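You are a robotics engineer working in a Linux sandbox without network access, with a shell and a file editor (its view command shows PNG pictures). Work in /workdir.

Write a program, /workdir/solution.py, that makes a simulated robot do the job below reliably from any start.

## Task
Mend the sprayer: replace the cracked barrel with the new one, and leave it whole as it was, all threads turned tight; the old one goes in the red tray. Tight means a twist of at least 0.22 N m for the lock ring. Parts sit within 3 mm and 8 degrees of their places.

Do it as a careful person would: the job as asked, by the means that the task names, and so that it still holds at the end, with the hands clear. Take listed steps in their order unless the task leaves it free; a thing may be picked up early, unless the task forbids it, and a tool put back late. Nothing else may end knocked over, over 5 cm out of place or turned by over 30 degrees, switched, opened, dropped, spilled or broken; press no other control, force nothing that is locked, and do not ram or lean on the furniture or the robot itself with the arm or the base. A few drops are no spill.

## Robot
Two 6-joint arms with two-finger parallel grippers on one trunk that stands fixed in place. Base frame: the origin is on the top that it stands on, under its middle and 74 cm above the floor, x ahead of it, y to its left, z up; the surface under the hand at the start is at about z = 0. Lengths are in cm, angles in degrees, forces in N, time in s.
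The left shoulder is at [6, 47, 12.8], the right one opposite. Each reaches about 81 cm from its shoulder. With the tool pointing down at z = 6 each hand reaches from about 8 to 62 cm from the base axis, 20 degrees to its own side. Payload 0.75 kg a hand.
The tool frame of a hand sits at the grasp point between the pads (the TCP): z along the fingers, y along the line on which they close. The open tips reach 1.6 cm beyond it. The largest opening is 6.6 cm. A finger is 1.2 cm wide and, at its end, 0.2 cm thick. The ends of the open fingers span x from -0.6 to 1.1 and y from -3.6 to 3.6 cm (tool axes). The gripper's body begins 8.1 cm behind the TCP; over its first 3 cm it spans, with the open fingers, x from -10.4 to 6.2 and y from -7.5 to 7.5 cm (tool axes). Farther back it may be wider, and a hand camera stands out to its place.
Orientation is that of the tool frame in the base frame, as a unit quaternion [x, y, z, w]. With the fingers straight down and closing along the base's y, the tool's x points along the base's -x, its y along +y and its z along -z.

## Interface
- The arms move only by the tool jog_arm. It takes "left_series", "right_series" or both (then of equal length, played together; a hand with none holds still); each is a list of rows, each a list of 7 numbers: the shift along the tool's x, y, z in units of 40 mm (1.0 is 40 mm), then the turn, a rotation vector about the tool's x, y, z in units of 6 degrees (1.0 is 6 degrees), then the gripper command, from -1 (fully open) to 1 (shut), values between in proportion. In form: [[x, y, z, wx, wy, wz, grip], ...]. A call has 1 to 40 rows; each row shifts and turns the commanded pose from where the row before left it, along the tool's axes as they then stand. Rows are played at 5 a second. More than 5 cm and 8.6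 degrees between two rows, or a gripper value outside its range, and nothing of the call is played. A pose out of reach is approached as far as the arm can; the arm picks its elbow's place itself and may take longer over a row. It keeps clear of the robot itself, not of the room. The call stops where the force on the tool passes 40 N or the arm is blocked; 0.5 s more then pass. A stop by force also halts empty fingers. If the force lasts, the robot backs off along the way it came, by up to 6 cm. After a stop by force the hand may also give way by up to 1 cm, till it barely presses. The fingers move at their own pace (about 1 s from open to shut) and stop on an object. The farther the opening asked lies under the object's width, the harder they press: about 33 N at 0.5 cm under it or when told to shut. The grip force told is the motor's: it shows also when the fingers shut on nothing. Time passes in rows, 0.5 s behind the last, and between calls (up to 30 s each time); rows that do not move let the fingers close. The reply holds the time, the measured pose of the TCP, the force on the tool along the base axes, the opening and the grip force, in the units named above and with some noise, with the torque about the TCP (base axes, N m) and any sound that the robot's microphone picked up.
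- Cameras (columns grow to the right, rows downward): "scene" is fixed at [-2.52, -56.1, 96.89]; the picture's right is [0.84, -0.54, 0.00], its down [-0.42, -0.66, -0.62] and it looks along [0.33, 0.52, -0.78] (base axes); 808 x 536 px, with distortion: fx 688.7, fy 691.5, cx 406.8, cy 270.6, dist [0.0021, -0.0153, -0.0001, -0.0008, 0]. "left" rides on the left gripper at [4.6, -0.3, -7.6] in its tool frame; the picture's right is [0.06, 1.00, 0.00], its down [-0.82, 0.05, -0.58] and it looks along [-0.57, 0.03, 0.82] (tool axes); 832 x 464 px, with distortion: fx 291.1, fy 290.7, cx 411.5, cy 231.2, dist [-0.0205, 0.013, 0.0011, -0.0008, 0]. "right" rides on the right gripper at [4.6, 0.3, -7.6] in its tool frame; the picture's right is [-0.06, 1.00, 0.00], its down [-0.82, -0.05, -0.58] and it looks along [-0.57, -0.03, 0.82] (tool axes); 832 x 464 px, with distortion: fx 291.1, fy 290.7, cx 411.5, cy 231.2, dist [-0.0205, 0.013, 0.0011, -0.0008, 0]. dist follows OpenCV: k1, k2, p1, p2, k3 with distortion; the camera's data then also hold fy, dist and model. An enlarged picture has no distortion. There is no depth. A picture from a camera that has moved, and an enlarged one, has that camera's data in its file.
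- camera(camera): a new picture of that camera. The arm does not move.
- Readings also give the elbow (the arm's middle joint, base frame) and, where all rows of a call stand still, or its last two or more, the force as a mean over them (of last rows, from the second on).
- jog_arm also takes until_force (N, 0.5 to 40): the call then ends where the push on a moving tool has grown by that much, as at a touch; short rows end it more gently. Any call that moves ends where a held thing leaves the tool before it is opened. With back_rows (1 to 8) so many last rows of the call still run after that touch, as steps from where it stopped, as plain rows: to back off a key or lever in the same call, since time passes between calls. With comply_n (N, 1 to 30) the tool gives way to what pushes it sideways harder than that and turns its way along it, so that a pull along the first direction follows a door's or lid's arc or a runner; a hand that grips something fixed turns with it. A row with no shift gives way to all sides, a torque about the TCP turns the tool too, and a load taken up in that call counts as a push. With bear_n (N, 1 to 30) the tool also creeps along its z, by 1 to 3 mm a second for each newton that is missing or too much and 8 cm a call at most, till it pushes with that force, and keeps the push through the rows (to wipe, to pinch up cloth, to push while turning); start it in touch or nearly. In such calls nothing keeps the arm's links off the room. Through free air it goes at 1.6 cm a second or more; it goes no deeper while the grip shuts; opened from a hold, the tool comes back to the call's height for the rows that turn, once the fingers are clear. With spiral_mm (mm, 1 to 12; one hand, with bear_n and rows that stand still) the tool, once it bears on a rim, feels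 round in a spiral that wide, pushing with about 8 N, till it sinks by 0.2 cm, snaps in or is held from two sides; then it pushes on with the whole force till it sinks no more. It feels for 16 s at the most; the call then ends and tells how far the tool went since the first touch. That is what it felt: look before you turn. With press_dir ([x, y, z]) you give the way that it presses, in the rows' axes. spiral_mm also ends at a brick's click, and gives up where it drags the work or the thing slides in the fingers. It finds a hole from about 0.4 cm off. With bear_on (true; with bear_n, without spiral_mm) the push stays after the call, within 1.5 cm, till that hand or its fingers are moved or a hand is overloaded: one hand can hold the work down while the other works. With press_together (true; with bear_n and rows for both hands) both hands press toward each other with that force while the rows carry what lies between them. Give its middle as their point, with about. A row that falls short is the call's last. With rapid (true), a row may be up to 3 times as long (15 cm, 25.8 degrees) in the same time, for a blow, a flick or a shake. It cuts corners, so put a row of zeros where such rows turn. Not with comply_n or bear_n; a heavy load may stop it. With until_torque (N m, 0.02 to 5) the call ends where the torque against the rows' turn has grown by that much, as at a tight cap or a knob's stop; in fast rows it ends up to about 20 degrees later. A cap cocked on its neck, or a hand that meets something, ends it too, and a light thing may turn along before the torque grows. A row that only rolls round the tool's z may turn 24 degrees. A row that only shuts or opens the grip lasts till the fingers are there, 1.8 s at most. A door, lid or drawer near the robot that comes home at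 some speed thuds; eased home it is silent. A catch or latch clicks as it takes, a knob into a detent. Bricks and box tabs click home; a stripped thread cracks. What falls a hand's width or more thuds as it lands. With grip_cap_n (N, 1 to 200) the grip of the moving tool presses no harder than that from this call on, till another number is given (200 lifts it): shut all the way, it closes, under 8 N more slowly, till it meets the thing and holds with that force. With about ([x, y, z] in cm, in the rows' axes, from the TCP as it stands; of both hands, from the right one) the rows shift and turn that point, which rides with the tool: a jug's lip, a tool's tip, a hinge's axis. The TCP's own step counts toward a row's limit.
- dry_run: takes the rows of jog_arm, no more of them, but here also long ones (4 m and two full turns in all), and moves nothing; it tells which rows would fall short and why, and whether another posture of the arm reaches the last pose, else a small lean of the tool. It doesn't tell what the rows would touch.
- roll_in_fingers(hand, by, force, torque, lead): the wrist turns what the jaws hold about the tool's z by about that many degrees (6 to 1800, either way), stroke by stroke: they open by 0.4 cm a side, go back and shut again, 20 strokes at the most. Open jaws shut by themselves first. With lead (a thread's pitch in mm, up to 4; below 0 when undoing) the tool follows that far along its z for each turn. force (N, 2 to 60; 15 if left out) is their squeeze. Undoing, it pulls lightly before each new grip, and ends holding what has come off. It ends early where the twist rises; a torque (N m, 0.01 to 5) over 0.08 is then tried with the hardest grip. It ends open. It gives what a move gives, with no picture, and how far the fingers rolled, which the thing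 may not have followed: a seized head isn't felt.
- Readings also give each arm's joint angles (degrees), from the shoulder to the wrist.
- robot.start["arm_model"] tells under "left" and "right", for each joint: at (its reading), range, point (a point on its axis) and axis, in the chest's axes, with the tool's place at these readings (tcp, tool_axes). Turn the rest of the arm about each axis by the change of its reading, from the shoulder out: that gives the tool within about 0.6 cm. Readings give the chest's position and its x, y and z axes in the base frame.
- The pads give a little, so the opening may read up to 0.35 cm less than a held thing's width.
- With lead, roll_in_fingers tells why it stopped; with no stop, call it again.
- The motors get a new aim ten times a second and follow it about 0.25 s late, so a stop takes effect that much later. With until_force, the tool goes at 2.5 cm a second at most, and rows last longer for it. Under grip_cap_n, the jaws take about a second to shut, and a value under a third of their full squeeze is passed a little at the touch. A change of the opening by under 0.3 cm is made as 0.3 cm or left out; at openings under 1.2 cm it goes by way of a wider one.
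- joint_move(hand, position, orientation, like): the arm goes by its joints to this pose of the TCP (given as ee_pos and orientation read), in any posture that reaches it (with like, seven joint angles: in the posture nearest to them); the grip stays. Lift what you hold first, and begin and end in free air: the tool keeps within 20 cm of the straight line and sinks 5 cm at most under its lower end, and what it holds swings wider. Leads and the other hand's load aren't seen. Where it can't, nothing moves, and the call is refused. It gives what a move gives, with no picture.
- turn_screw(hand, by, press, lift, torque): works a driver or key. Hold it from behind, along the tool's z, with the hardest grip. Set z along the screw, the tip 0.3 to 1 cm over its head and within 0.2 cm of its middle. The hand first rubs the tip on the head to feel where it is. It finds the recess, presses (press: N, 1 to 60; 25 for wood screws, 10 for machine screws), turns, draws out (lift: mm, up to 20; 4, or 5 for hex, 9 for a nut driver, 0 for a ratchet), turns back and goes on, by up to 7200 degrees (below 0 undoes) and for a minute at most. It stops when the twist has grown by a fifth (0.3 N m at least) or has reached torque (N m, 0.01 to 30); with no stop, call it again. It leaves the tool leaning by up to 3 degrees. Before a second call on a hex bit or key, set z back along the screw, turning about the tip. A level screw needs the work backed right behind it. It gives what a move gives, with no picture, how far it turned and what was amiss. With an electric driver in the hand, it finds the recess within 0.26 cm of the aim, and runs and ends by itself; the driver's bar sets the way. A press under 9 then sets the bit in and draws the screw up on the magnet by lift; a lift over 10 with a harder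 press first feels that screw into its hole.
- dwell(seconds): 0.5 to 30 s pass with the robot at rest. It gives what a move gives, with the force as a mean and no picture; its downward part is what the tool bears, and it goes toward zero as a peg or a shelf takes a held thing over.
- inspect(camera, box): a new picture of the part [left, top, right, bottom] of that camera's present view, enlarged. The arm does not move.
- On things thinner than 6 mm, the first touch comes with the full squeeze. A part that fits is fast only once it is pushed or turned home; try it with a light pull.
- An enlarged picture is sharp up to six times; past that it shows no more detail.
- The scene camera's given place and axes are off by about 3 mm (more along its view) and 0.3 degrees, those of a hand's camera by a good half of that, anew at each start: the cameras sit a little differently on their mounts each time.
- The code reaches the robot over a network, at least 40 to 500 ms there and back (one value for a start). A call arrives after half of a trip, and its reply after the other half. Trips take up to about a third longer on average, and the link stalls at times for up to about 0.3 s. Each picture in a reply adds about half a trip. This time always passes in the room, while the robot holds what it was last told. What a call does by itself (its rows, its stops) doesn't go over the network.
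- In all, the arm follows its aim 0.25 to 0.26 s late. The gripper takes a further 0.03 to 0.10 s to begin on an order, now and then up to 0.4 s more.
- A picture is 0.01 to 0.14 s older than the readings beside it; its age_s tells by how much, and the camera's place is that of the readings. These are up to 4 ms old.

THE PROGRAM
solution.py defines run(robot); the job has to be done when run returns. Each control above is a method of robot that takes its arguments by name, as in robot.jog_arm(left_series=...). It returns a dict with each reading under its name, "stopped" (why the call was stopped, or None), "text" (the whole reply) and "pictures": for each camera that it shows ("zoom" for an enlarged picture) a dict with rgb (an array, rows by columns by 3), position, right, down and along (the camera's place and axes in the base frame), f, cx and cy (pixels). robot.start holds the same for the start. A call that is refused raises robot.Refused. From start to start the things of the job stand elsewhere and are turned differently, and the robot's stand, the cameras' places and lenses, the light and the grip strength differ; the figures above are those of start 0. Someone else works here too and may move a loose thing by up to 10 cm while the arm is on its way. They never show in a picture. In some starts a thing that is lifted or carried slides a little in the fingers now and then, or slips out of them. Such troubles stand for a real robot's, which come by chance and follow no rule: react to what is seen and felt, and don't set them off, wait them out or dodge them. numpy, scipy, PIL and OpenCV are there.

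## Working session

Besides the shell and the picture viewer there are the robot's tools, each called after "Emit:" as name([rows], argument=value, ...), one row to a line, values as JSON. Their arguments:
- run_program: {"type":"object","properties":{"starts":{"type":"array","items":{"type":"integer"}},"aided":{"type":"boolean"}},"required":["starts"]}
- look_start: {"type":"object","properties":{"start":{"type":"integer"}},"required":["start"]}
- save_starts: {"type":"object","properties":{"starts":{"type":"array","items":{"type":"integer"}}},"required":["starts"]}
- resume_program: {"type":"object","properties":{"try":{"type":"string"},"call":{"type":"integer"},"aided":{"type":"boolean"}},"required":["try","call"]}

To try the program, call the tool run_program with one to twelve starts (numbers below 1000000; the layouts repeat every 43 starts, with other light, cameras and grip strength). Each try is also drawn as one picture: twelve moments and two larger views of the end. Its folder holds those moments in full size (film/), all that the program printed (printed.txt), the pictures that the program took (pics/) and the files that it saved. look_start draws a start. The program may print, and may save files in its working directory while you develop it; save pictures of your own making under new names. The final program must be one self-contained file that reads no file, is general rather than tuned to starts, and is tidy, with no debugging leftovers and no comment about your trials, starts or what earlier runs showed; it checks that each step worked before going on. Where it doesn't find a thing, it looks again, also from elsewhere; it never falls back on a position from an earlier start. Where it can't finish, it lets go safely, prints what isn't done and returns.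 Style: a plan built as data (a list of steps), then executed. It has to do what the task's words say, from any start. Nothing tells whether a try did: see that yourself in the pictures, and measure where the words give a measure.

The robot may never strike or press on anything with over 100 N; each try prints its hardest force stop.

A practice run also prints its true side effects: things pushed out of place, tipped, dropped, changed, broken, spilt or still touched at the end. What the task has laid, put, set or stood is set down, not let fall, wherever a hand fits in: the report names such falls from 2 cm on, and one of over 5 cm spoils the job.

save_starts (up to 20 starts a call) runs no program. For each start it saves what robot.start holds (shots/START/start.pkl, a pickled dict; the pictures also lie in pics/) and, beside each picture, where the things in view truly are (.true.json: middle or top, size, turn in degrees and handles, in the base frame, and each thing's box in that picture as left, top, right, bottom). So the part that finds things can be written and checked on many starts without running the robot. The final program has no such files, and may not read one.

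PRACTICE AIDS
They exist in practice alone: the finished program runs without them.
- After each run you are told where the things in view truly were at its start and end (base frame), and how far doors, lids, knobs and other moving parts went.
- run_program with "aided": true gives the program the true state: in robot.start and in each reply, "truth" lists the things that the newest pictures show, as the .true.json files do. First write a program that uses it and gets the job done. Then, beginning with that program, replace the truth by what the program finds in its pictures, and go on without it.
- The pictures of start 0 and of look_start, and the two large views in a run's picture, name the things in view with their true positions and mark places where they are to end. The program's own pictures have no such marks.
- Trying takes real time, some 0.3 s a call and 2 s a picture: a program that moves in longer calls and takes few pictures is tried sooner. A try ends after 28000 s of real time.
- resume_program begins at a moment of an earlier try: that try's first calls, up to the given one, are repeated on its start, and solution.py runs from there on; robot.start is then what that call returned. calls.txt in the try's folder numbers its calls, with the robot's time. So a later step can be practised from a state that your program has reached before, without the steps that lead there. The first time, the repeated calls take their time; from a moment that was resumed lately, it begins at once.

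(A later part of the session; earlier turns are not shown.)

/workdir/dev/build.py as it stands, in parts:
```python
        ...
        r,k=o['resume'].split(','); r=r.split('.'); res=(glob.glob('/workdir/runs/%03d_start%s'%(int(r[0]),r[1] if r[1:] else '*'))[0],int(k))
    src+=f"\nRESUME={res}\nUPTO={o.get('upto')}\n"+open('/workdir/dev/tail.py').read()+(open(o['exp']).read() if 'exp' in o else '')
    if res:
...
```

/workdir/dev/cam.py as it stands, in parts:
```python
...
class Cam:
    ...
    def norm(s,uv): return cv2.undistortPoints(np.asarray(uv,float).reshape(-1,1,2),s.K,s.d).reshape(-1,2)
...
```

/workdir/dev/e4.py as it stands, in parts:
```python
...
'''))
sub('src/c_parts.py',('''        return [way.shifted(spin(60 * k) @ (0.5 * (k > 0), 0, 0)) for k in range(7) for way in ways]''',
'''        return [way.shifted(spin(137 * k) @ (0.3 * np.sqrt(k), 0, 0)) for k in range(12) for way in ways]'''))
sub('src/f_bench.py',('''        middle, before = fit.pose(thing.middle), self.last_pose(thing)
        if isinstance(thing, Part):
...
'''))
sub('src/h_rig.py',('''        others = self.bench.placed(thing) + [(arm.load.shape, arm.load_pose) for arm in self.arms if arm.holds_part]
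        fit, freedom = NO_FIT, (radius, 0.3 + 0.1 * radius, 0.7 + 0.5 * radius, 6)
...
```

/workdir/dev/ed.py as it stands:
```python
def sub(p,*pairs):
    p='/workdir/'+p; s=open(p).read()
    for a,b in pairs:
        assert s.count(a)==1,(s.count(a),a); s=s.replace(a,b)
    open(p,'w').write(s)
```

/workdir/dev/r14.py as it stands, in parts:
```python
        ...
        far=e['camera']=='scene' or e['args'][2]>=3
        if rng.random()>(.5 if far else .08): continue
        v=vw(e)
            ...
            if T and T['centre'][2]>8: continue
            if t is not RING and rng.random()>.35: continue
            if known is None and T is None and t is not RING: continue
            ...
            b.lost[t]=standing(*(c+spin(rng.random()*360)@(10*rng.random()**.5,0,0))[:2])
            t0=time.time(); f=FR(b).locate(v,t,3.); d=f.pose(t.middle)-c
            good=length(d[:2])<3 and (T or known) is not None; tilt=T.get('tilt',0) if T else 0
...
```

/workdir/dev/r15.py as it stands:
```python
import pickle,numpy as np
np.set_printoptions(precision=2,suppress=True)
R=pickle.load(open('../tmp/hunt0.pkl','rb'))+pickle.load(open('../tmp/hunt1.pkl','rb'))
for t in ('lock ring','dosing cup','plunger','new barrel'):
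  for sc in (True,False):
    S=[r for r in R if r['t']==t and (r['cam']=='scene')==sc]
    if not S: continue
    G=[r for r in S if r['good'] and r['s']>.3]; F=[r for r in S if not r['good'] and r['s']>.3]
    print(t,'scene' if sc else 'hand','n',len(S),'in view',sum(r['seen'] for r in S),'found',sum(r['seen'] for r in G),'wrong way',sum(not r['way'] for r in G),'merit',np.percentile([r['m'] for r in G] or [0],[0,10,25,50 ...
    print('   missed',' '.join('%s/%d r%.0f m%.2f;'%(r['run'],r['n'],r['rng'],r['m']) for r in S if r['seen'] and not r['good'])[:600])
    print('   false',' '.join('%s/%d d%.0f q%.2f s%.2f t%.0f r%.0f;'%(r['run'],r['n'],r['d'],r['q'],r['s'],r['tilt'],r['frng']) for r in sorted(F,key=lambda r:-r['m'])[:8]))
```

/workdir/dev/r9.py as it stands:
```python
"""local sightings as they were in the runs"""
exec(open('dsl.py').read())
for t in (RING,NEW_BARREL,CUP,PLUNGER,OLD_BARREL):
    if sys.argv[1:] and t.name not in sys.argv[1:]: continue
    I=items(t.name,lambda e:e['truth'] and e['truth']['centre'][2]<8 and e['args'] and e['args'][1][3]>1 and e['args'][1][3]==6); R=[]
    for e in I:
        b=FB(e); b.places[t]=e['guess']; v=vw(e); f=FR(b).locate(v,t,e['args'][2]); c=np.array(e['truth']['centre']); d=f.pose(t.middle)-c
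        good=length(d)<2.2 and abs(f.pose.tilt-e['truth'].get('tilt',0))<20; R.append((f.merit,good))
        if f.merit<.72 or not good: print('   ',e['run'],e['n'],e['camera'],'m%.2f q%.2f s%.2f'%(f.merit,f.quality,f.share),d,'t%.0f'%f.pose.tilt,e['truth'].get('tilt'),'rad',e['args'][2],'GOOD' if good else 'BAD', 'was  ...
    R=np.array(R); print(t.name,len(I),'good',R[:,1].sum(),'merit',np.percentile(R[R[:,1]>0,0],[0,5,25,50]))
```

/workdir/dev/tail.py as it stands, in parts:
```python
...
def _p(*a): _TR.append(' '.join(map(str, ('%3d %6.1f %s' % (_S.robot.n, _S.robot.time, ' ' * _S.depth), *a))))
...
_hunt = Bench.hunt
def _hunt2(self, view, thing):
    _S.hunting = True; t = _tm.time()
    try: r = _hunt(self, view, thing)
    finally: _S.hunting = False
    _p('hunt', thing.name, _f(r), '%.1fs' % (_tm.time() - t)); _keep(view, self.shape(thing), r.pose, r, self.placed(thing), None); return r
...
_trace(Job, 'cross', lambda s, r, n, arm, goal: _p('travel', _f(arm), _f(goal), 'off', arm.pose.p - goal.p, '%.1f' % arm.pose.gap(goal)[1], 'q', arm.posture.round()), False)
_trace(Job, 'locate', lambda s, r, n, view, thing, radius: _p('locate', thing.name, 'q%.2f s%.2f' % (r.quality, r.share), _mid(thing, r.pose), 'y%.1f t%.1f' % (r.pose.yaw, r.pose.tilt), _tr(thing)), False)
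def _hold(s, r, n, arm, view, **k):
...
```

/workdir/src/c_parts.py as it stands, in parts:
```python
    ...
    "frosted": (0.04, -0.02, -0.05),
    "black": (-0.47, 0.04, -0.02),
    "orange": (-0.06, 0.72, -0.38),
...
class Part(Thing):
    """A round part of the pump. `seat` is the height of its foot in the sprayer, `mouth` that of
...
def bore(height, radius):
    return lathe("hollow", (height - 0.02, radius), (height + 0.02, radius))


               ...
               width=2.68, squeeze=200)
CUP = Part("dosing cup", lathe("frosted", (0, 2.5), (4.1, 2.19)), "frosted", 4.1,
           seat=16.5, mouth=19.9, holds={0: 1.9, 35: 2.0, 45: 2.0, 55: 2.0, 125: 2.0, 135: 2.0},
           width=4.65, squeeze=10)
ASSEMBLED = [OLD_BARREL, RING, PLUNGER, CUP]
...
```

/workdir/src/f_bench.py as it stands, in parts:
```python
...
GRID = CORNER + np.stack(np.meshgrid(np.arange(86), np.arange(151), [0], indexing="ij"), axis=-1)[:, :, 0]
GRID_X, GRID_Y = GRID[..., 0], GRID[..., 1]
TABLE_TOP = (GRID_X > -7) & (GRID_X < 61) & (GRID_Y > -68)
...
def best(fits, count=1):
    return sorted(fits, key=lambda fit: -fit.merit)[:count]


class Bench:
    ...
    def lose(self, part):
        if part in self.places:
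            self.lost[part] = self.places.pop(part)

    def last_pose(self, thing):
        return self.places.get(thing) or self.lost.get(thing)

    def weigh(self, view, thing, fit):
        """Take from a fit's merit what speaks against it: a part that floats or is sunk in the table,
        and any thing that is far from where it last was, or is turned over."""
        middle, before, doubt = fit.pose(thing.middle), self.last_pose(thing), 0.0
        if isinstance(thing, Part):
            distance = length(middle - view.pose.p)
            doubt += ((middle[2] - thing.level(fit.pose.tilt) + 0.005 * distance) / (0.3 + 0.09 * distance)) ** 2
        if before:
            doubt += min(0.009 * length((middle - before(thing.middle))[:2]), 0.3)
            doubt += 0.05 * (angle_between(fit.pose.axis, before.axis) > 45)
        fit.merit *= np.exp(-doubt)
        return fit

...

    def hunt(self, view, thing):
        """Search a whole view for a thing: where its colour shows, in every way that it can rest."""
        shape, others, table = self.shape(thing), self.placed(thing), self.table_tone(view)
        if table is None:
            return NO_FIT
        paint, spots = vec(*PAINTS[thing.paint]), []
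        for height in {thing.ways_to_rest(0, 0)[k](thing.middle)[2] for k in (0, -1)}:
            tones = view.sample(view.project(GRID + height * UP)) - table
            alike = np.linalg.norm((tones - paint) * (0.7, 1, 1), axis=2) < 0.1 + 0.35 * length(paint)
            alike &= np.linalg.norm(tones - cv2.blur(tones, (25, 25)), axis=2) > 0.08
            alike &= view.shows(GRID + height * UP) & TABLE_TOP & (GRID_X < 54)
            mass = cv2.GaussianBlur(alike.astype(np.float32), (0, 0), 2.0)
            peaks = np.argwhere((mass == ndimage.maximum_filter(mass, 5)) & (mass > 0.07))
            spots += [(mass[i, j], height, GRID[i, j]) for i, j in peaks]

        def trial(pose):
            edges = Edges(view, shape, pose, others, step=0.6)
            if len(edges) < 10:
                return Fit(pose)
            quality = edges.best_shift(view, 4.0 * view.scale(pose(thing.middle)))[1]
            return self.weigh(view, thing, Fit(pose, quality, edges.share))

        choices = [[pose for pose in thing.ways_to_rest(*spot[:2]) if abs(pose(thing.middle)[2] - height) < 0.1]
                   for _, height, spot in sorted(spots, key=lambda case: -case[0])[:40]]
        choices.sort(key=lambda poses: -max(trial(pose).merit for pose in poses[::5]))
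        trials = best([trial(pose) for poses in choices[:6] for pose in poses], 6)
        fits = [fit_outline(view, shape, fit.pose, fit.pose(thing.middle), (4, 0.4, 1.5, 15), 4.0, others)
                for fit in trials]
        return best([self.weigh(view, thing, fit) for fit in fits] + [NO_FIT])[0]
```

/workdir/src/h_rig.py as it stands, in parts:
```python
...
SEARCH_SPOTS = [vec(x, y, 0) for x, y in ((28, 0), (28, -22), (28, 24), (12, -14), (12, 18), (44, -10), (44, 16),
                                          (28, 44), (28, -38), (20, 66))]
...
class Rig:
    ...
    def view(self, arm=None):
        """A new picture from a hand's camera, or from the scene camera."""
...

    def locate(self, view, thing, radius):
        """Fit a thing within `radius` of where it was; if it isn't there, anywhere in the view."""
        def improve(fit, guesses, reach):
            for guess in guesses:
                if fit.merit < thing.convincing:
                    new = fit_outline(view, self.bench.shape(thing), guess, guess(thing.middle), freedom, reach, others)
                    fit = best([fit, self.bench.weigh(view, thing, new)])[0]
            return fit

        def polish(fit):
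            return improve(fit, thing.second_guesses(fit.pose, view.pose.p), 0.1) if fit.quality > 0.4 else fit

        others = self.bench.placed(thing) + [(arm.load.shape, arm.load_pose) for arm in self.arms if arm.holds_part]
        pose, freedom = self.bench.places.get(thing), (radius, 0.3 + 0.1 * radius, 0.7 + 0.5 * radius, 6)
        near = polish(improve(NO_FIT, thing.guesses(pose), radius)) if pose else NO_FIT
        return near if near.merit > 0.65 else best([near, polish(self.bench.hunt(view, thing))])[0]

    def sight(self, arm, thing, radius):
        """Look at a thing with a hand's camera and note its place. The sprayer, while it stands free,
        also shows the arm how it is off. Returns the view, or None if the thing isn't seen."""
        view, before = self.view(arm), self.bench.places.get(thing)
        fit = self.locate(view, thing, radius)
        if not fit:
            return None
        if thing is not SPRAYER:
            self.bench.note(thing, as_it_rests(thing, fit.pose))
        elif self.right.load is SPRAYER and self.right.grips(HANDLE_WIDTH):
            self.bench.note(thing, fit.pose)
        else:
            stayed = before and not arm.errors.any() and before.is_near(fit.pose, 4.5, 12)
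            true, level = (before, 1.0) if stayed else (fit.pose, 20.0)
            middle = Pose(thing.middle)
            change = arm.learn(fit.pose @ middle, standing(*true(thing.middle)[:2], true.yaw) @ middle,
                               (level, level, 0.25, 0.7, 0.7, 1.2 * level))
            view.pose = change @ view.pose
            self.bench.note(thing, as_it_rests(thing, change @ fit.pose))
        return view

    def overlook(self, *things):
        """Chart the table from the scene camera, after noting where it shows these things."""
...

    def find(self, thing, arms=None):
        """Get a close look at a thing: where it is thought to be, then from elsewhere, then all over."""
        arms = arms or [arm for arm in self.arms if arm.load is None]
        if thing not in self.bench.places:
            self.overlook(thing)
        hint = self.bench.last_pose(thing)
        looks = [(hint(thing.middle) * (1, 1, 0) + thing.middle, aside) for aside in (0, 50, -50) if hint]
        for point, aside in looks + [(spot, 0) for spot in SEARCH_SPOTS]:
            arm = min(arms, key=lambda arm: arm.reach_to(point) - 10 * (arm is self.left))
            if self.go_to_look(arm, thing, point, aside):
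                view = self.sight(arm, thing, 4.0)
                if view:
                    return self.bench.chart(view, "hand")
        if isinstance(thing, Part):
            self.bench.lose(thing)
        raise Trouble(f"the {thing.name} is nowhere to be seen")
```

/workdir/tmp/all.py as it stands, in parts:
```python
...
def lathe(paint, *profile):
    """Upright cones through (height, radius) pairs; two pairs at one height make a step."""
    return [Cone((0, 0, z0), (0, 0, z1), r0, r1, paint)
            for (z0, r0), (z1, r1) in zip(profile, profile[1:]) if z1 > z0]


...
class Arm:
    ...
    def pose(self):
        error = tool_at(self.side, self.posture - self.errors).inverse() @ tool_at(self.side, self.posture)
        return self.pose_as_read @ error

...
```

View /workdir/tmp/a.png

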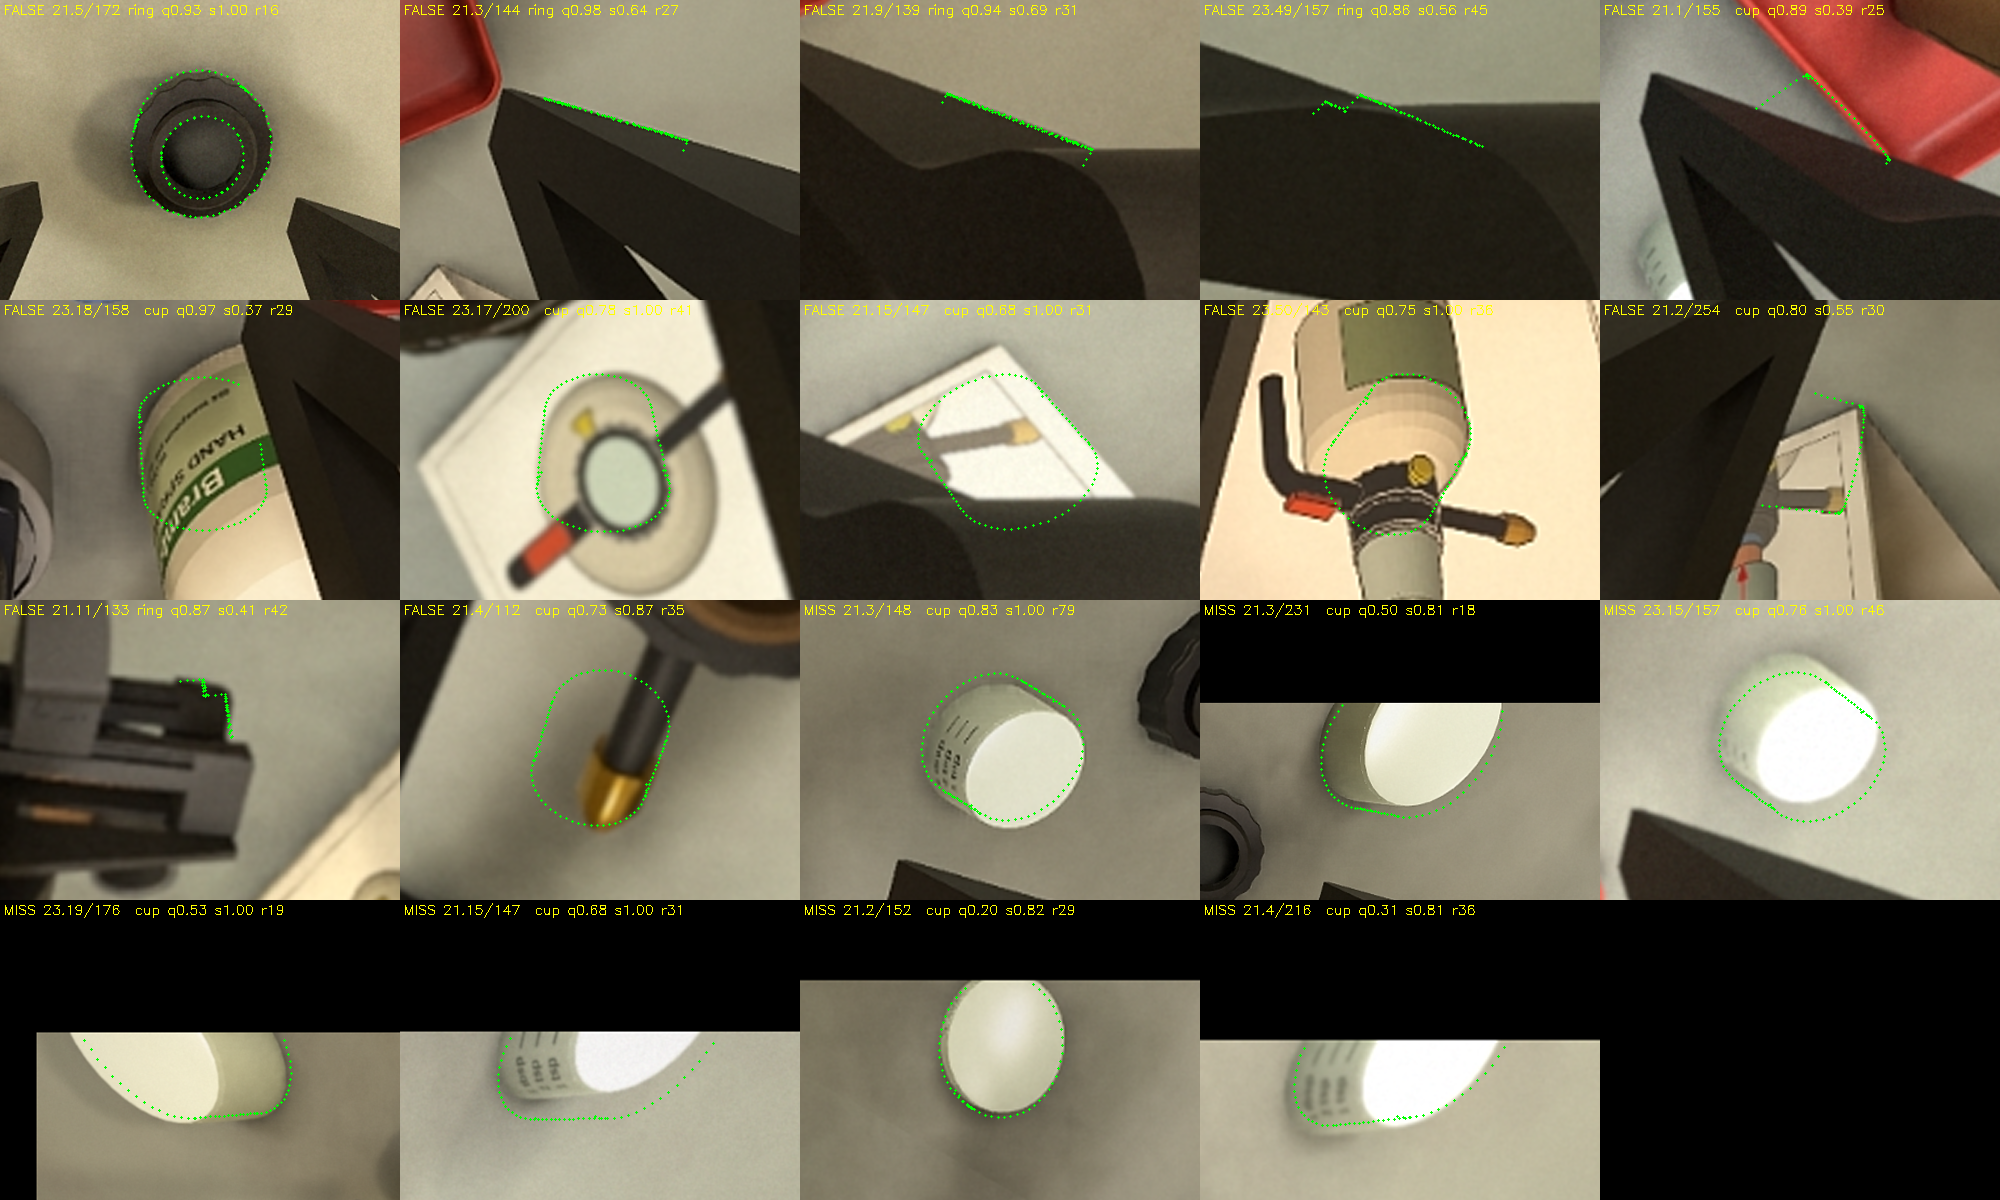

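```bash
cd /workdir/dev; cat > e5.py <<'E'
from ed import sub
sub('src/c_parts.py',
('''    "black": (-0.47''','''    "white": (0.17, -0.02, 0.0),
    "black": (-0.47'''),
('''CUP = Part("dosing cup", lathe("frosted", (0, 2.5), (4.1, 2.19)), "frosted", 4.1,
           seat=16.5, mouth=19.9, holds''','''CUP = Part("dosing cup",
           lathe("frosted", (0, 2.5), (4.1, 2.19)) + lathe("white", (4.1, 2.19), (4.11, 2.19)) + bore(0, 2.35),
           "white", 4.1, seat=16.5, mouth=19.9, holds'''))
sub('src/f_bench.py',
('''[:2]), 0.3)''','''[:2]), 0.2)'''),
('''        return self.places.get(thing) or self.lost.get(thing)''','''        return self.lost.get(thing) or self.places.get(thing)'''),
('''            self.lost[part] = self.places.pop(part)''','''            self.lost.setdefault(part, self.places.pop(part))'''),
('''    def hunt(self, view, thing):
        """Search a whole view for a thing: where its colour shows, in every way that it can rest."""''',
'''    def hunt(self, view, thing, within):
        """Search a view for a thing, so far from the camera: where its colour shows, in every way that it can rest."""'''),
('''& TABLE_TOP & (GRID_X < 54)
''','''& TABLE_TOP & (GRID_X < 54)
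            alike &= np.linalg.norm(GRID - view.pose.p, axis=2) < within
'''))
sub('src/h_rig.py',
('''    def locate(self, view, thing, radius):
        """Fit a thing within `radius` of where it was; if it isn't there, anywhere in the view."""''',
'''    def locate(self, view, thing, radius, wary=False):
        """Fit a thing within `radius` of where it was; if it isn't there, anywhere in the view.
        When `wary`, a find elsewhere counts only if it is close by, in full sight and clear."""'''),
('''        return near if near.merit > 0.65 else best([near, polish(self.bench.hunt(view, thing))])[0]
''','''        if near.merit > 0.65:
            return near
        found = polish(self.bench.hunt(view, thing, 52 if wary else np.inf))
        return near if wary and min(found.merit, found.share) < 0.7 else best([near, found])[0]
'''),
('''        fit = self.locate(view, thing, radius)
        if not fit:
            return None''','''        fit = self.locate(view, thing, radius, wary=isinstance(thing, Part))
        if not fit:
            return None'''),
('''    def find(self, thing, arms=None):
        """Get a close look at a thing: where it is thought to be, then from elsewhere, then all over."""
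        arms = arms or [arm for arm in self.arms if arm.load is None]
        if thing not in self.bench.places:
            self.overlook(thing)
        hint = self.bench.last_pose(thing)
        looks = [(hint(thing.middle) * (1, 1, 0) + thing.middle, aside) for aside in (0, 50, -50) if hint]
        for point, aside in looks + [(spot, 0) for spot in SEARCH_SPOTS]:
''','''    def looks_for(self, thing):
        """The points to look at for a thing, and from how far aside: where it last was,
        where the scene camera shows it, then all over."""
        def all_round(pose):
            return [(pose(thing.middle) * (1, 1, 0) + thing.middle, aside) for aside in (0, 50, -50) if pose]

        last = self.bench.last_pose(thing)
        yield from all_round(last)
        self.overlook(thing)
        if self.bench.places.get(thing) is not last:
            yield from all_round(self.bench.places.get(thing))
        yield from itertools.product(SEARCH_SPOTS, (0,))
        yield from itertools.product(SEARCH_SPOTS, (60,))

    def find(self, thing, arms=None):
        """Get a close look at a thing."""
        arms = arms or [arm for arm in self.arms if arm.load is None]
        for point, aside in self.looks_for(thing):
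'''))
sub('dev/tail.py',('def _hunt2(self, view, thing):','def _hunt2(self, view, thing, within):'),('try: r = _hunt(self, view, thing)','try: r = _hunt(self, view, thing, within)'),
("""lambda s, r, n, view, thing, radius: _p('locate', thing.name, 'q%.2f s%.2f' % (r.quality, r.share),""","""lambda s, r, n, view, thing, radius, **k: _p('locate', thing.name, 'm%.2f q%.2f s%.2f' % (r.merit, r.quality, r.share),"""))
E
python3 e5.py; sed -i 's/locate(v,t,3.)/locate(v,t,3.,True)/; s/(.5 if far else .08)/(.9 if far else .12)/; s/rng.random()>.35: continue/rng.random()>(.9 if t is CUP else .3): continue/' r14.py; export OMP_NUM_THREADS=1; time (python3 r14.py 0 & python3 r14.py 1; wait); python3 r15.py;  python3 r9.py "dosing cup"
```

```text
lock ring hand n 132 in view 45 found 44 wrong way 0 merit [0.82 0.84 0.86 0.88] false [0.83] n>.5 1 dt 1.3
   missed 21.5/172 r17 m0.83;
   false 21.5/172 d4 q0.93 s1.00 t1 r16;
dosing cup hand n 189 in view 83 found 39 wrong way 0 merit [0.81 0.86 0.89 0.91] false [0.75 0.74 0.71 0.71] n>.5 4 dt 1.3
   missed 21.0/147 r32 m0.00; 21.0/149 r32 m0.00; 21.11/266 r16 m0.00; 21.13/168 r32 m0.00; 21.3/231 r17 m0.00; 21.5/272 r12 m0.00; 23.12/163 r30 m0.00; 23.15/155 r32 m0.00; 23.15/271 r16 m0.00; 23.17/149 r29 m0.00; 23.17/255 r25 m0.00; 23.19/141 r27 m0.00; 23.19/149 r34 m0.00; 23.19/176 r18 m0.00; 23.49/153 r30 m0.00; 23.49/155 r30 m0.00; 21.13/104 r35 m0.00; 23.12/292 r42 m0.00; 23.15/112 r48 m0.00; 23.19/86 r42 m0.00; 21.1/290 r36 m0.00; 21.12/154 r38 m0.00; 21.15/147 r28 m0.00; 21.15/156 r32 m0.00; 21.15/158 r32 m0.00; 21.15/309 r16 m0.71; 21.2/150 r27 m0.00; 21.2/152 r27 m0.00; 21.4/151 r30 m0.00; 
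   false 21.0/151 d49 q0.97 s1.00 t90 r45; 21.12/268 d49 q0.95 s1.00 t97 r49; 21.15/309 d13 q0.90 s0.74 t91 r22; 21.12/189 d49 q0.93 s1.00 t100 r50;
plunger hand n 51 in view 20 found 17 wrong way 0 merit [0.84 0.84 0.87 0.89] false [] n>.5 0 dt 0.7
   missed 21.12/176 r28 m0.00; 23.16/213 r16 m0.00; 23.53/193 r55 m0.00;
   false 
new barrel hand n 74 in view 48 found 38 wrong way 0 merit [0.74 0.84 0.87 0.9 ] false [] n>.5 0 dt 0.4
   missed 21.13/166 r38 m0.00; 21.17/9 r74 m0.00; 23.17/159 r38 m0.00; 21.0/34 r31 m0.00; 21.17/55 r52 m0.00; 23.19/34 r39 m0.00; 23.16/9 r56 m0.00; 21.2/34 r55 m0.00; 21.9/34 r44 m0.00; 23.14/7 r41 m0.00;
   false 
dosing cup 83 good 83.0 merit [0.87 0.89 0.92 0.94]
real	4m24.741s
user	8m15.216s
sys	0m0.533s
```

```bash
cd /workdir; ls; wc -l src/*.py; cat src/a_geom.py src/b_shapes.py src/c_parts.py
```

```text
dev
pics
runs
shots
solution.py
src
start0
tmp
tools_sheet.py
  114 src/a_geom.py
   94 src/b_shapes.py
  136 src/c_parts.py
  207 src/d_vision.py
  137 src/e_kin.py
  148 src/f_bench.py
  178 src/g_arm.py
  214 src/h_rig.py
  185 src/i_handling.py
  147 src/j_sprayer.py
  345 src/k_job.py
 1905 total
import itertools

import cv2
import numpy as np
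from scipy import ndimage
from scipy.sparse.csgraph import dijkstra
from scipy.spatial.distance import cdist
from scipy.spatial.transform import Rotation

UP = np.array([0.0, 0.0, 1.0])


# ---------------------------------------------------------------- geometry (cm, degrees)

def vec(*values):
    return np.array(values, float)


def unit(v):
    return v / (np.linalg.norm(v, axis=-1, keepdims=True) + 1e-12)


def length(v):
    return float(np.linalg.norm(v))


def wrap(angle):
    return (angle + 180.0) % 360.0 - 180.0


def turn(rotation_vector):
    return cv2.Rodrigues(np.radians(np.asarray(rotation_vector, float)))[0]


def turn_of(matrix):
    return Rotation.from_matrix(matrix).as_rotvec(degrees=True)


def spin(angle):
    return turn([0, 0, angle])


def bearing(v):
    return float(np.degrees(np.arctan2(v[1], v[0])))


def angle_between(a, b):
    return float(np.degrees(np.arctan2(length(np.cross(a, b)), np.dot(a, b))))


def swing(a, b):
    """The shortest rotation that takes direction a to direction b."""
    return turn(unit(np.cross(a, b)) * angle_between(a, b))


class Pose:
    """A place and a set of axes. `a @ b` chains poses, `a(points)` maps points."""

    def __init__(self, p=(0, 0, 0), R=None):
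        self.p = np.array(p, float)
        self.R = np.eye(3) if R is None else R

    def __call__(self, points):
        return np.asarray(points, float) @ self.R.T + self.p

    def __matmul__(self, other):
        return Pose(self(other.p), self.R @ other.R)

    def inverse(self):
        return Pose(-self.p @ self.R, self.R.T)

    def shifted(self, step):
        return Pose(self.p + step, self.R)

    def raised(self, height):
        return self.shifted(height * UP)

    def turned(self, angle):
        return Pose(self.p, self.R @ spin(angle))

    def backed(self, distance):
        return self.shifted(-distance * self.axis)

    def toward(self, other, share):
        return Pose(self.p + share * (other.p - self.p),
                    turn(share * turn_of(other.R @ self.R.T)) @ self.R)

    def gap(self, other):
        return length(other.p - self.p), length(turn_of(other.R @ self.R.T))

    def is_near(self, other, distance, angle):
        return bool(np.less(self.gap(other), (distance, angle)).all())

    @property
    def axis(self):
        return self.R[:, 2]

    @property
    def yaw(self):
        return bearing(self.R[:, 0])

    @property
    def tilt(self):
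        return angle_between(self.axis, UP)


def standing(x, y, yaw=0.0, z=0.0):
    return Pose((x, y, z), spin(yaw))


def pointing(heading, pitch=90.0, roll=0.0):
    """Tool axes with the fingers toward `heading`, `pitch` below level, the camera underneath."""
    return spin(heading) @ turn([0, pitch + 90, 0]) @ spin(roll)


# ---------------------------------------------------------------- the shapes of things

class Cone:
    """A solid of revolution from a to b, with a radius at each end."""

    def __init__(self, a, b, ra, rb, paint):
        a, b = vec(*a), vec(*b)
        self.frame = Pose(a, swing(UP, b - a) if length((b - a)[:2]) > 0 else np.eye(3))
        self.height, self.ra, self.rb, self.paint = length(b - a), ra, rb, paint
        self.slope = (rb - ra) / self.height

    def raised(self, height):
        a, b = self.frame.raised(height)([(0, 0, 0), (0, 0, self.height)])
        return Cone(a, b, self.ra, self.rb, self.paint)

    def outline(self, eye, step):
        """Points on the two rims and on the sides as seen from `eye`, and the directions there."""
        points, along = [], []
        for z, radius in ((0.0, self.ra), (self.height, self.rb)):
            a = np.linspace(0, 2 * np.pi, max(8, int(2 * np.pi * radius / step)), endpoint=False)
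            points.append(np.c_[radius * np.cos(a), radius * np.sin(a), z + 0 * a])
            along.append(np.c_[-np.sin(a), np.cos(a), 0 * a])
        e = (eye - self.frame.p) @ self.frame.R
        ratio = (self.ra + self.slope * e[2]) / (length(e[:2]) + 1e-9)
        if abs(ratio) < 1:
            count = max(1, int(self.height / step))
            z = (np.arange(count) + 0.5) * self.height / count
            for a in np.arctan2(e[1], e[0]) + np.arccos(ratio) * vec(-1, 1):
                out = vec(np.cos(a), np.sin(a), 0)
                points.append(np.outer(self.ra + self.slope * z, out) + np.outer(z, UP))
                along.append(np.tile(unit(self.slope * out + UP), (count, 1)))
        return self.frame(np.vstack(points)), np.vstack(along) @ self.frame.R.T

    def depth(self, eye, rays):
        """How far each ray runs from `eye` till it meets the solid."""
        e, d = (eye - self.frame.p) @ self.frame.R, rays @ self.frame.R
        r, dr = self.ra - 0.005 + self.slope * e[2], self.slope * d[:, 2]
        a = d[:, 0] ** 2 + d[:, 1] ** 2 - dr ** 2
        b = d[:, :2] @ e[:2] - r * dr
        with np.errstate(invalid="ignore", divide="ignore"):
            side = (-b - np.sqrt(b * b - a * (e[:2] @ e[:2] - r * r))) / a
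            z = e[2] + side * d[:, 2]
            best = np.where((side > 0) & (z >= 0) & (z <= self.height), side, np.inf)
            for z, radius in ((0.0, self.ra), (self.height, self.rb)):
                t = (z - e[2]) / d[:, 2]
                inside = np.hypot(e[0] + t * d[:, 0], e[1] + t * d[:, 1]) < radius - 0.005
                best = np.where(inside & (t > 0) & (t < best), t, best)
        return best

    def distance(self, points):
        q = (points - self.frame.p) @ self.frame.R
        z = np.clip(q[:, 2], 0, self.height)
        out = np.maximum(np.hypot(q[:, 0], q[:, 1]) - self.ra - self.slope * z, 0)
        return np.hypot(out, q[:, 2] - z)


class Block:
    """A box between two corners."""

    def __init__(self, low, high, paint):
        self.low, self.high, self.paint = vec(*low), vec(*high), paint

    def outline(self, eye, step):
        points, along = [], []
        for k, direction in enumerate(np.eye(3)):
            size = self.high[k] - self.low[k]
            run = np.arange(step / 2, max(size, step), step).clip(0, size)
            for corner in itertools.product(*zip(self.low, self.high)):
                if corner[k] == self.low[k]:
                    points.append(vec(*corner) + np.outer(run, direction))
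                    along.append(np.tile(direction, (len(run), 1)))
        return np.vstack(points), np.vstack(along)

    def depth(self, eye, rays):
        with np.errstate(invalid="ignore", divide="ignore"):
            a, b = (self.low + 0.005 - eye) / rays, (self.high - 0.005 - eye) / rays
        enter, leave = np.minimum(a, b).max(axis=1), np.maximum(a, b).min(axis=1)
        return np.where((enter > 0) & (enter < leave), enter, np.inf)

    def distance(self, points):
        return np.linalg.norm(points - points.clip(self.low, self.high), axis=1)


def lathe(paint, *profile):
    """Upright cones through (height, radius) pairs; two pairs at one height make a step."""
    return [Cone((0, 0, z0), (0, 0, z1), r0, r1, paint)
            for (z0, r0), (z1, r1) in zip(profile, profile[1:]) if z1 > z0]


def distance_to(shape, pose, points):
    local = (points - pose.p) @ pose.R
    return np.min([solid.distance(local) for solid in shape], axis=0)


PAINTS = {  # tones (see View), counted from the table's
    "table": (0.0, 0.0, 0.0),
    "cream": (0.08, 0.05, -0.08),
    "frosted": (0.04, -0.02, -0.05),
    "white": (0.17, -0.02, 0.0),
    "black": (-0.47, 0.04, -0.02),
    "orange": (-0.06, 0.72, -0.38),
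    "yellow": (0.0, 0.1, -1.0),
    "brass": (-0.16, 0.27, -0.8),
    "blue": (-0.25, -0.26, 0.4),
    "brown": (-0.33, 0.26, -0.36),
    "maroon": (-0.4, 0.3, 0.0),
    "red": (-0.18, 0.9, 0.0),
    "hollow": (0.0, 0.0, 0.0),  # a bore may show any tone
}
PAD = vec(0.15, 0, 0.8)  # where the fingers take a part, in the tool's axes
PAINT_NAMES = list(PAINTS)
PAINT_TONES = np.array(list(PAINTS.values()))


class Thing:
    """Something on the table. Its shape stands on the origin of its own frame."""

    convincing = 0.8  # the merit of a fit that needs no second try

    def __init__(self, name, shape, paint, height, radius, yaws=(0,)):
        self.name, self.shape, self.paint, self.yaws = name, shape, paint, yaws
        self.height, self.radius, self.middle = height, radius, height / 2 * UP

    def ways_to_rest(self, x, y):
        return [standing(x, y, yaw) for yaw in self.yaws]

    def guesses(self, pose):
        """The poses to start from for a thing that was last seen in this one."""
        return [pose.turned(angle) for angle in (0, 8, -8, 18, -18)]

    def second_guesses(self, pose, eye):
        return []


class Part(Thing):
    """A round part of the pump. `seat` is the height of its foot in the sprayer, `mouth` that of
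    the rim it goes past. `holds` gives, for each lean of the fingers from its axis, the height
    at which they take it. `width` is the opening read when it is held."""

    convincing = 0.86

    def __init__(self, name, shape, paint, height, seat, mouth, holds, width, squeeze):
        super().__init__(name, shape, paint, height, max(solid.ra for solid in shape))
        self.seat, self.mouth, self.holds, self.width, self.squeeze = seat, mouth, holds, width, squeeze
        ends = min(0.7 * self.radius, height / 2)
        self.balls = np.array([(0, 0, z, self.radius) for z in np.linspace(ends, height - ends, 4)])

    def grasp(self, lean=0, roll=0):
        """The tool's pose in the part's frame."""
        R = pointing(0, 90 - lean, roll)
        return Pose(self.holds[lean] * UP - R @ PAD, R)

    def level(self, tilt):
        """The height of its middle as it stands or lies on the table."""
        return (self.radius + self.width / 2) / 2 if 45 < abs(tilt) < 135 else self.height / 2

    def resting(self, x, y, tilt=0.0, yaw=0.0):
        """On the table with its middle over (x, y): upright, lying (tilt 90) or upside down."""
        R = spin(yaw) @ turn([0, tilt, 0])
        return Pose(vec(x, y, self.level(tilt)) - R @ self.middle, R)

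    def ways_to_rest(self, x, y):
        lying = [self.resting(x, y, 90, yaw) for yaw in np.arange(0, 360, 22.5)]
        return [self.resting(x, y), self.resting(x, y, 180)] + lying

    def guesses(self, pose):
        return [pose]

    def second_guesses(self, pose, eye):
        """Poses on the table that look much like this one from `eye`, either way round: gloss can mislead a fit."""
        ray = pose(self.middle) - eye
        grounded = pose.shifted(ray * (self.level(pose.tilt) - pose(self.middle)[2]) / min(ray[2], -1))
        ways = grounded, grounded @ Pose(2 * self.middle, turn([0, 180, 0]))
        return [way.shifted(spin(137 * k) @ (0.3 * np.sqrt(k), 0, 0)) for k in range(12) for way in ways]


def bore(height, radius):
    return lathe("hollow", (height - 0.02, radius), (height + 0.02, radius))


def barrel(name, paint):
    shape = (lathe("maroon", (0, 1.33), (0.3, 1.33))
             + lathe(paint, (0.3, 1.44), (8.55, 1.44), (8.55, 1.95), (8.85, 1.95), (8.85, 1.5), (10.6, 1.5))
             + bore(10.6, 1.1))
    holds = {0: 10.1, 15: 10.25, 25: 10.35, 45: 5.0, 55: 5.2, 65: 5.5, 75: 5.8, 125: 5.0}
    return Part(name, shape, paint, 10.6, seat=7.3, mouth=15.8, holds=holds, width=2.75, squeeze=200)


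OLD_BARREL = barrel("cracked barrel", "brown")
NEW_BARREL = barrel("new barrel", "blue")
RING = Part("lock ring",
            lathe("black", (0, 2.72), (1.8, 2.72), (1.8, 2.05), (2.6, 2.05)) + bore(0, 2.17) + bore(2.6, 1.53),
            "black", 2.6, seat=14.6, mouth=17.9, holds={0: 1.25, 35: 1.2, 55: 1.2, 125: 1.0, 145: 1.0},
            width=5.25, squeeze=200)
PLUNGER = Part("plunger",
               lathe("orange", (0, 1.05), (0.65, 1.05)) + lathe("cream", (0.65, 0.47), (7.1, 0.47))
               + lathe("orange", (7.1, 1.42), (8.65, 1.42), (9.0, 1.27)), "orange", 9.0,
               seat=10.9, mouth=17.9, holds={0: 8.2, 45: 8.0, 55: 8.0, 65: 8.0, 75: 8.0, 125: 7.9},
               width=2.68, squeeze=200)
CUP = Part("dosing cup",
           lathe("frosted", (0, 2.5), (4.1, 2.19)) + lathe("white", (4.1, 2.19), (4.11, 2.19)) + bore(0, 2.35),
           "white", 4.1, seat=16.5, mouth=19.9, holds={0: 1.9, 35: 2.0, 45: 2.0, 55: 2.0, 125: 2.0, 135: 2.0},
           width=4.65, squeeze=10)
ASSEMBLED = [OLD_BARREL, RING, PLUNGER, CUP]

# The sprayer's handle points along its x.
HANDLE_BAR = vec(8.85, 0.0, 9.3)
HANDLE = [
    Cone((2.6, 0, 13.55), (7.65, 0, 13.55), 0.8, 0.8, "black"),
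    Cone((7.65, 0, 13.45), (8.75, 0, 12.25), 0.8, 0.8, "black"),
    Cone((8.85, 0, 6.0), (8.85, 0, 12.25), 0.8, 0.8, "black"),
]
BODY = (lathe("black", (0, 4.9), (0.65, 4.9))
        + lathe("cream", (0.65, 5.3), (9.4, 5.3), (10.6, 5.03), (11.6, 3.9), (12.5, 2.6))
        + lathe("black", (12.5, 2.83), (14.4, 2.83), (14.4, 2.1), (15.8, 2.1))
        + [Block((4.56, -0.7, 14.3), (7.86, 0.7, 14.76), "orange"),
           Cone((-2.6, 0, 13.55), (-7.6, 0, 13.55), 0.51, 0.51, "black"),
           Cone((-7.6, 0, 13.55), (-8.9, 0, 13.55), 0.64, 0.64, "brass"),
           Cone((-8.9, 0, 13.55), (-9.75, 0, 13.55), 0.64, 0.23, "brass"),
           Cone((0, -2.7, 13.5), (0, -3.5, 13.5), 0.45, 0.45, "yellow"),
           Cone((0, -3.5, 13.5), (0, -3.9, 13.5), 0.72, 0.72, "yellow")])
SPRAYER = Thing("sprayer", BODY + HANDLE, "black", 24.0, 5.3, yaws=range(0, 360, 20))
TRAY = Thing("red tray",
             [Block((-5, -6, 0), (5, 6, 2.4), "red"), Block((-3.5, -7.5, 0), (3.5, 7.5, 2.4), "red")]
             + [Cone((x, y, 0), (x, y, 2.4), 1.5, 1.5, "red") for x in (-3.5, 3.5) for y in (-6, 6)],
             "red", 2.4, 5.0, yaws=range(0, 180, 15))
TRAY_FLOOR = 0.4
HANDLE_WIDTH = 1.4
THREAD_PITCH, THREAD_TURN = 0.3, 720
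```

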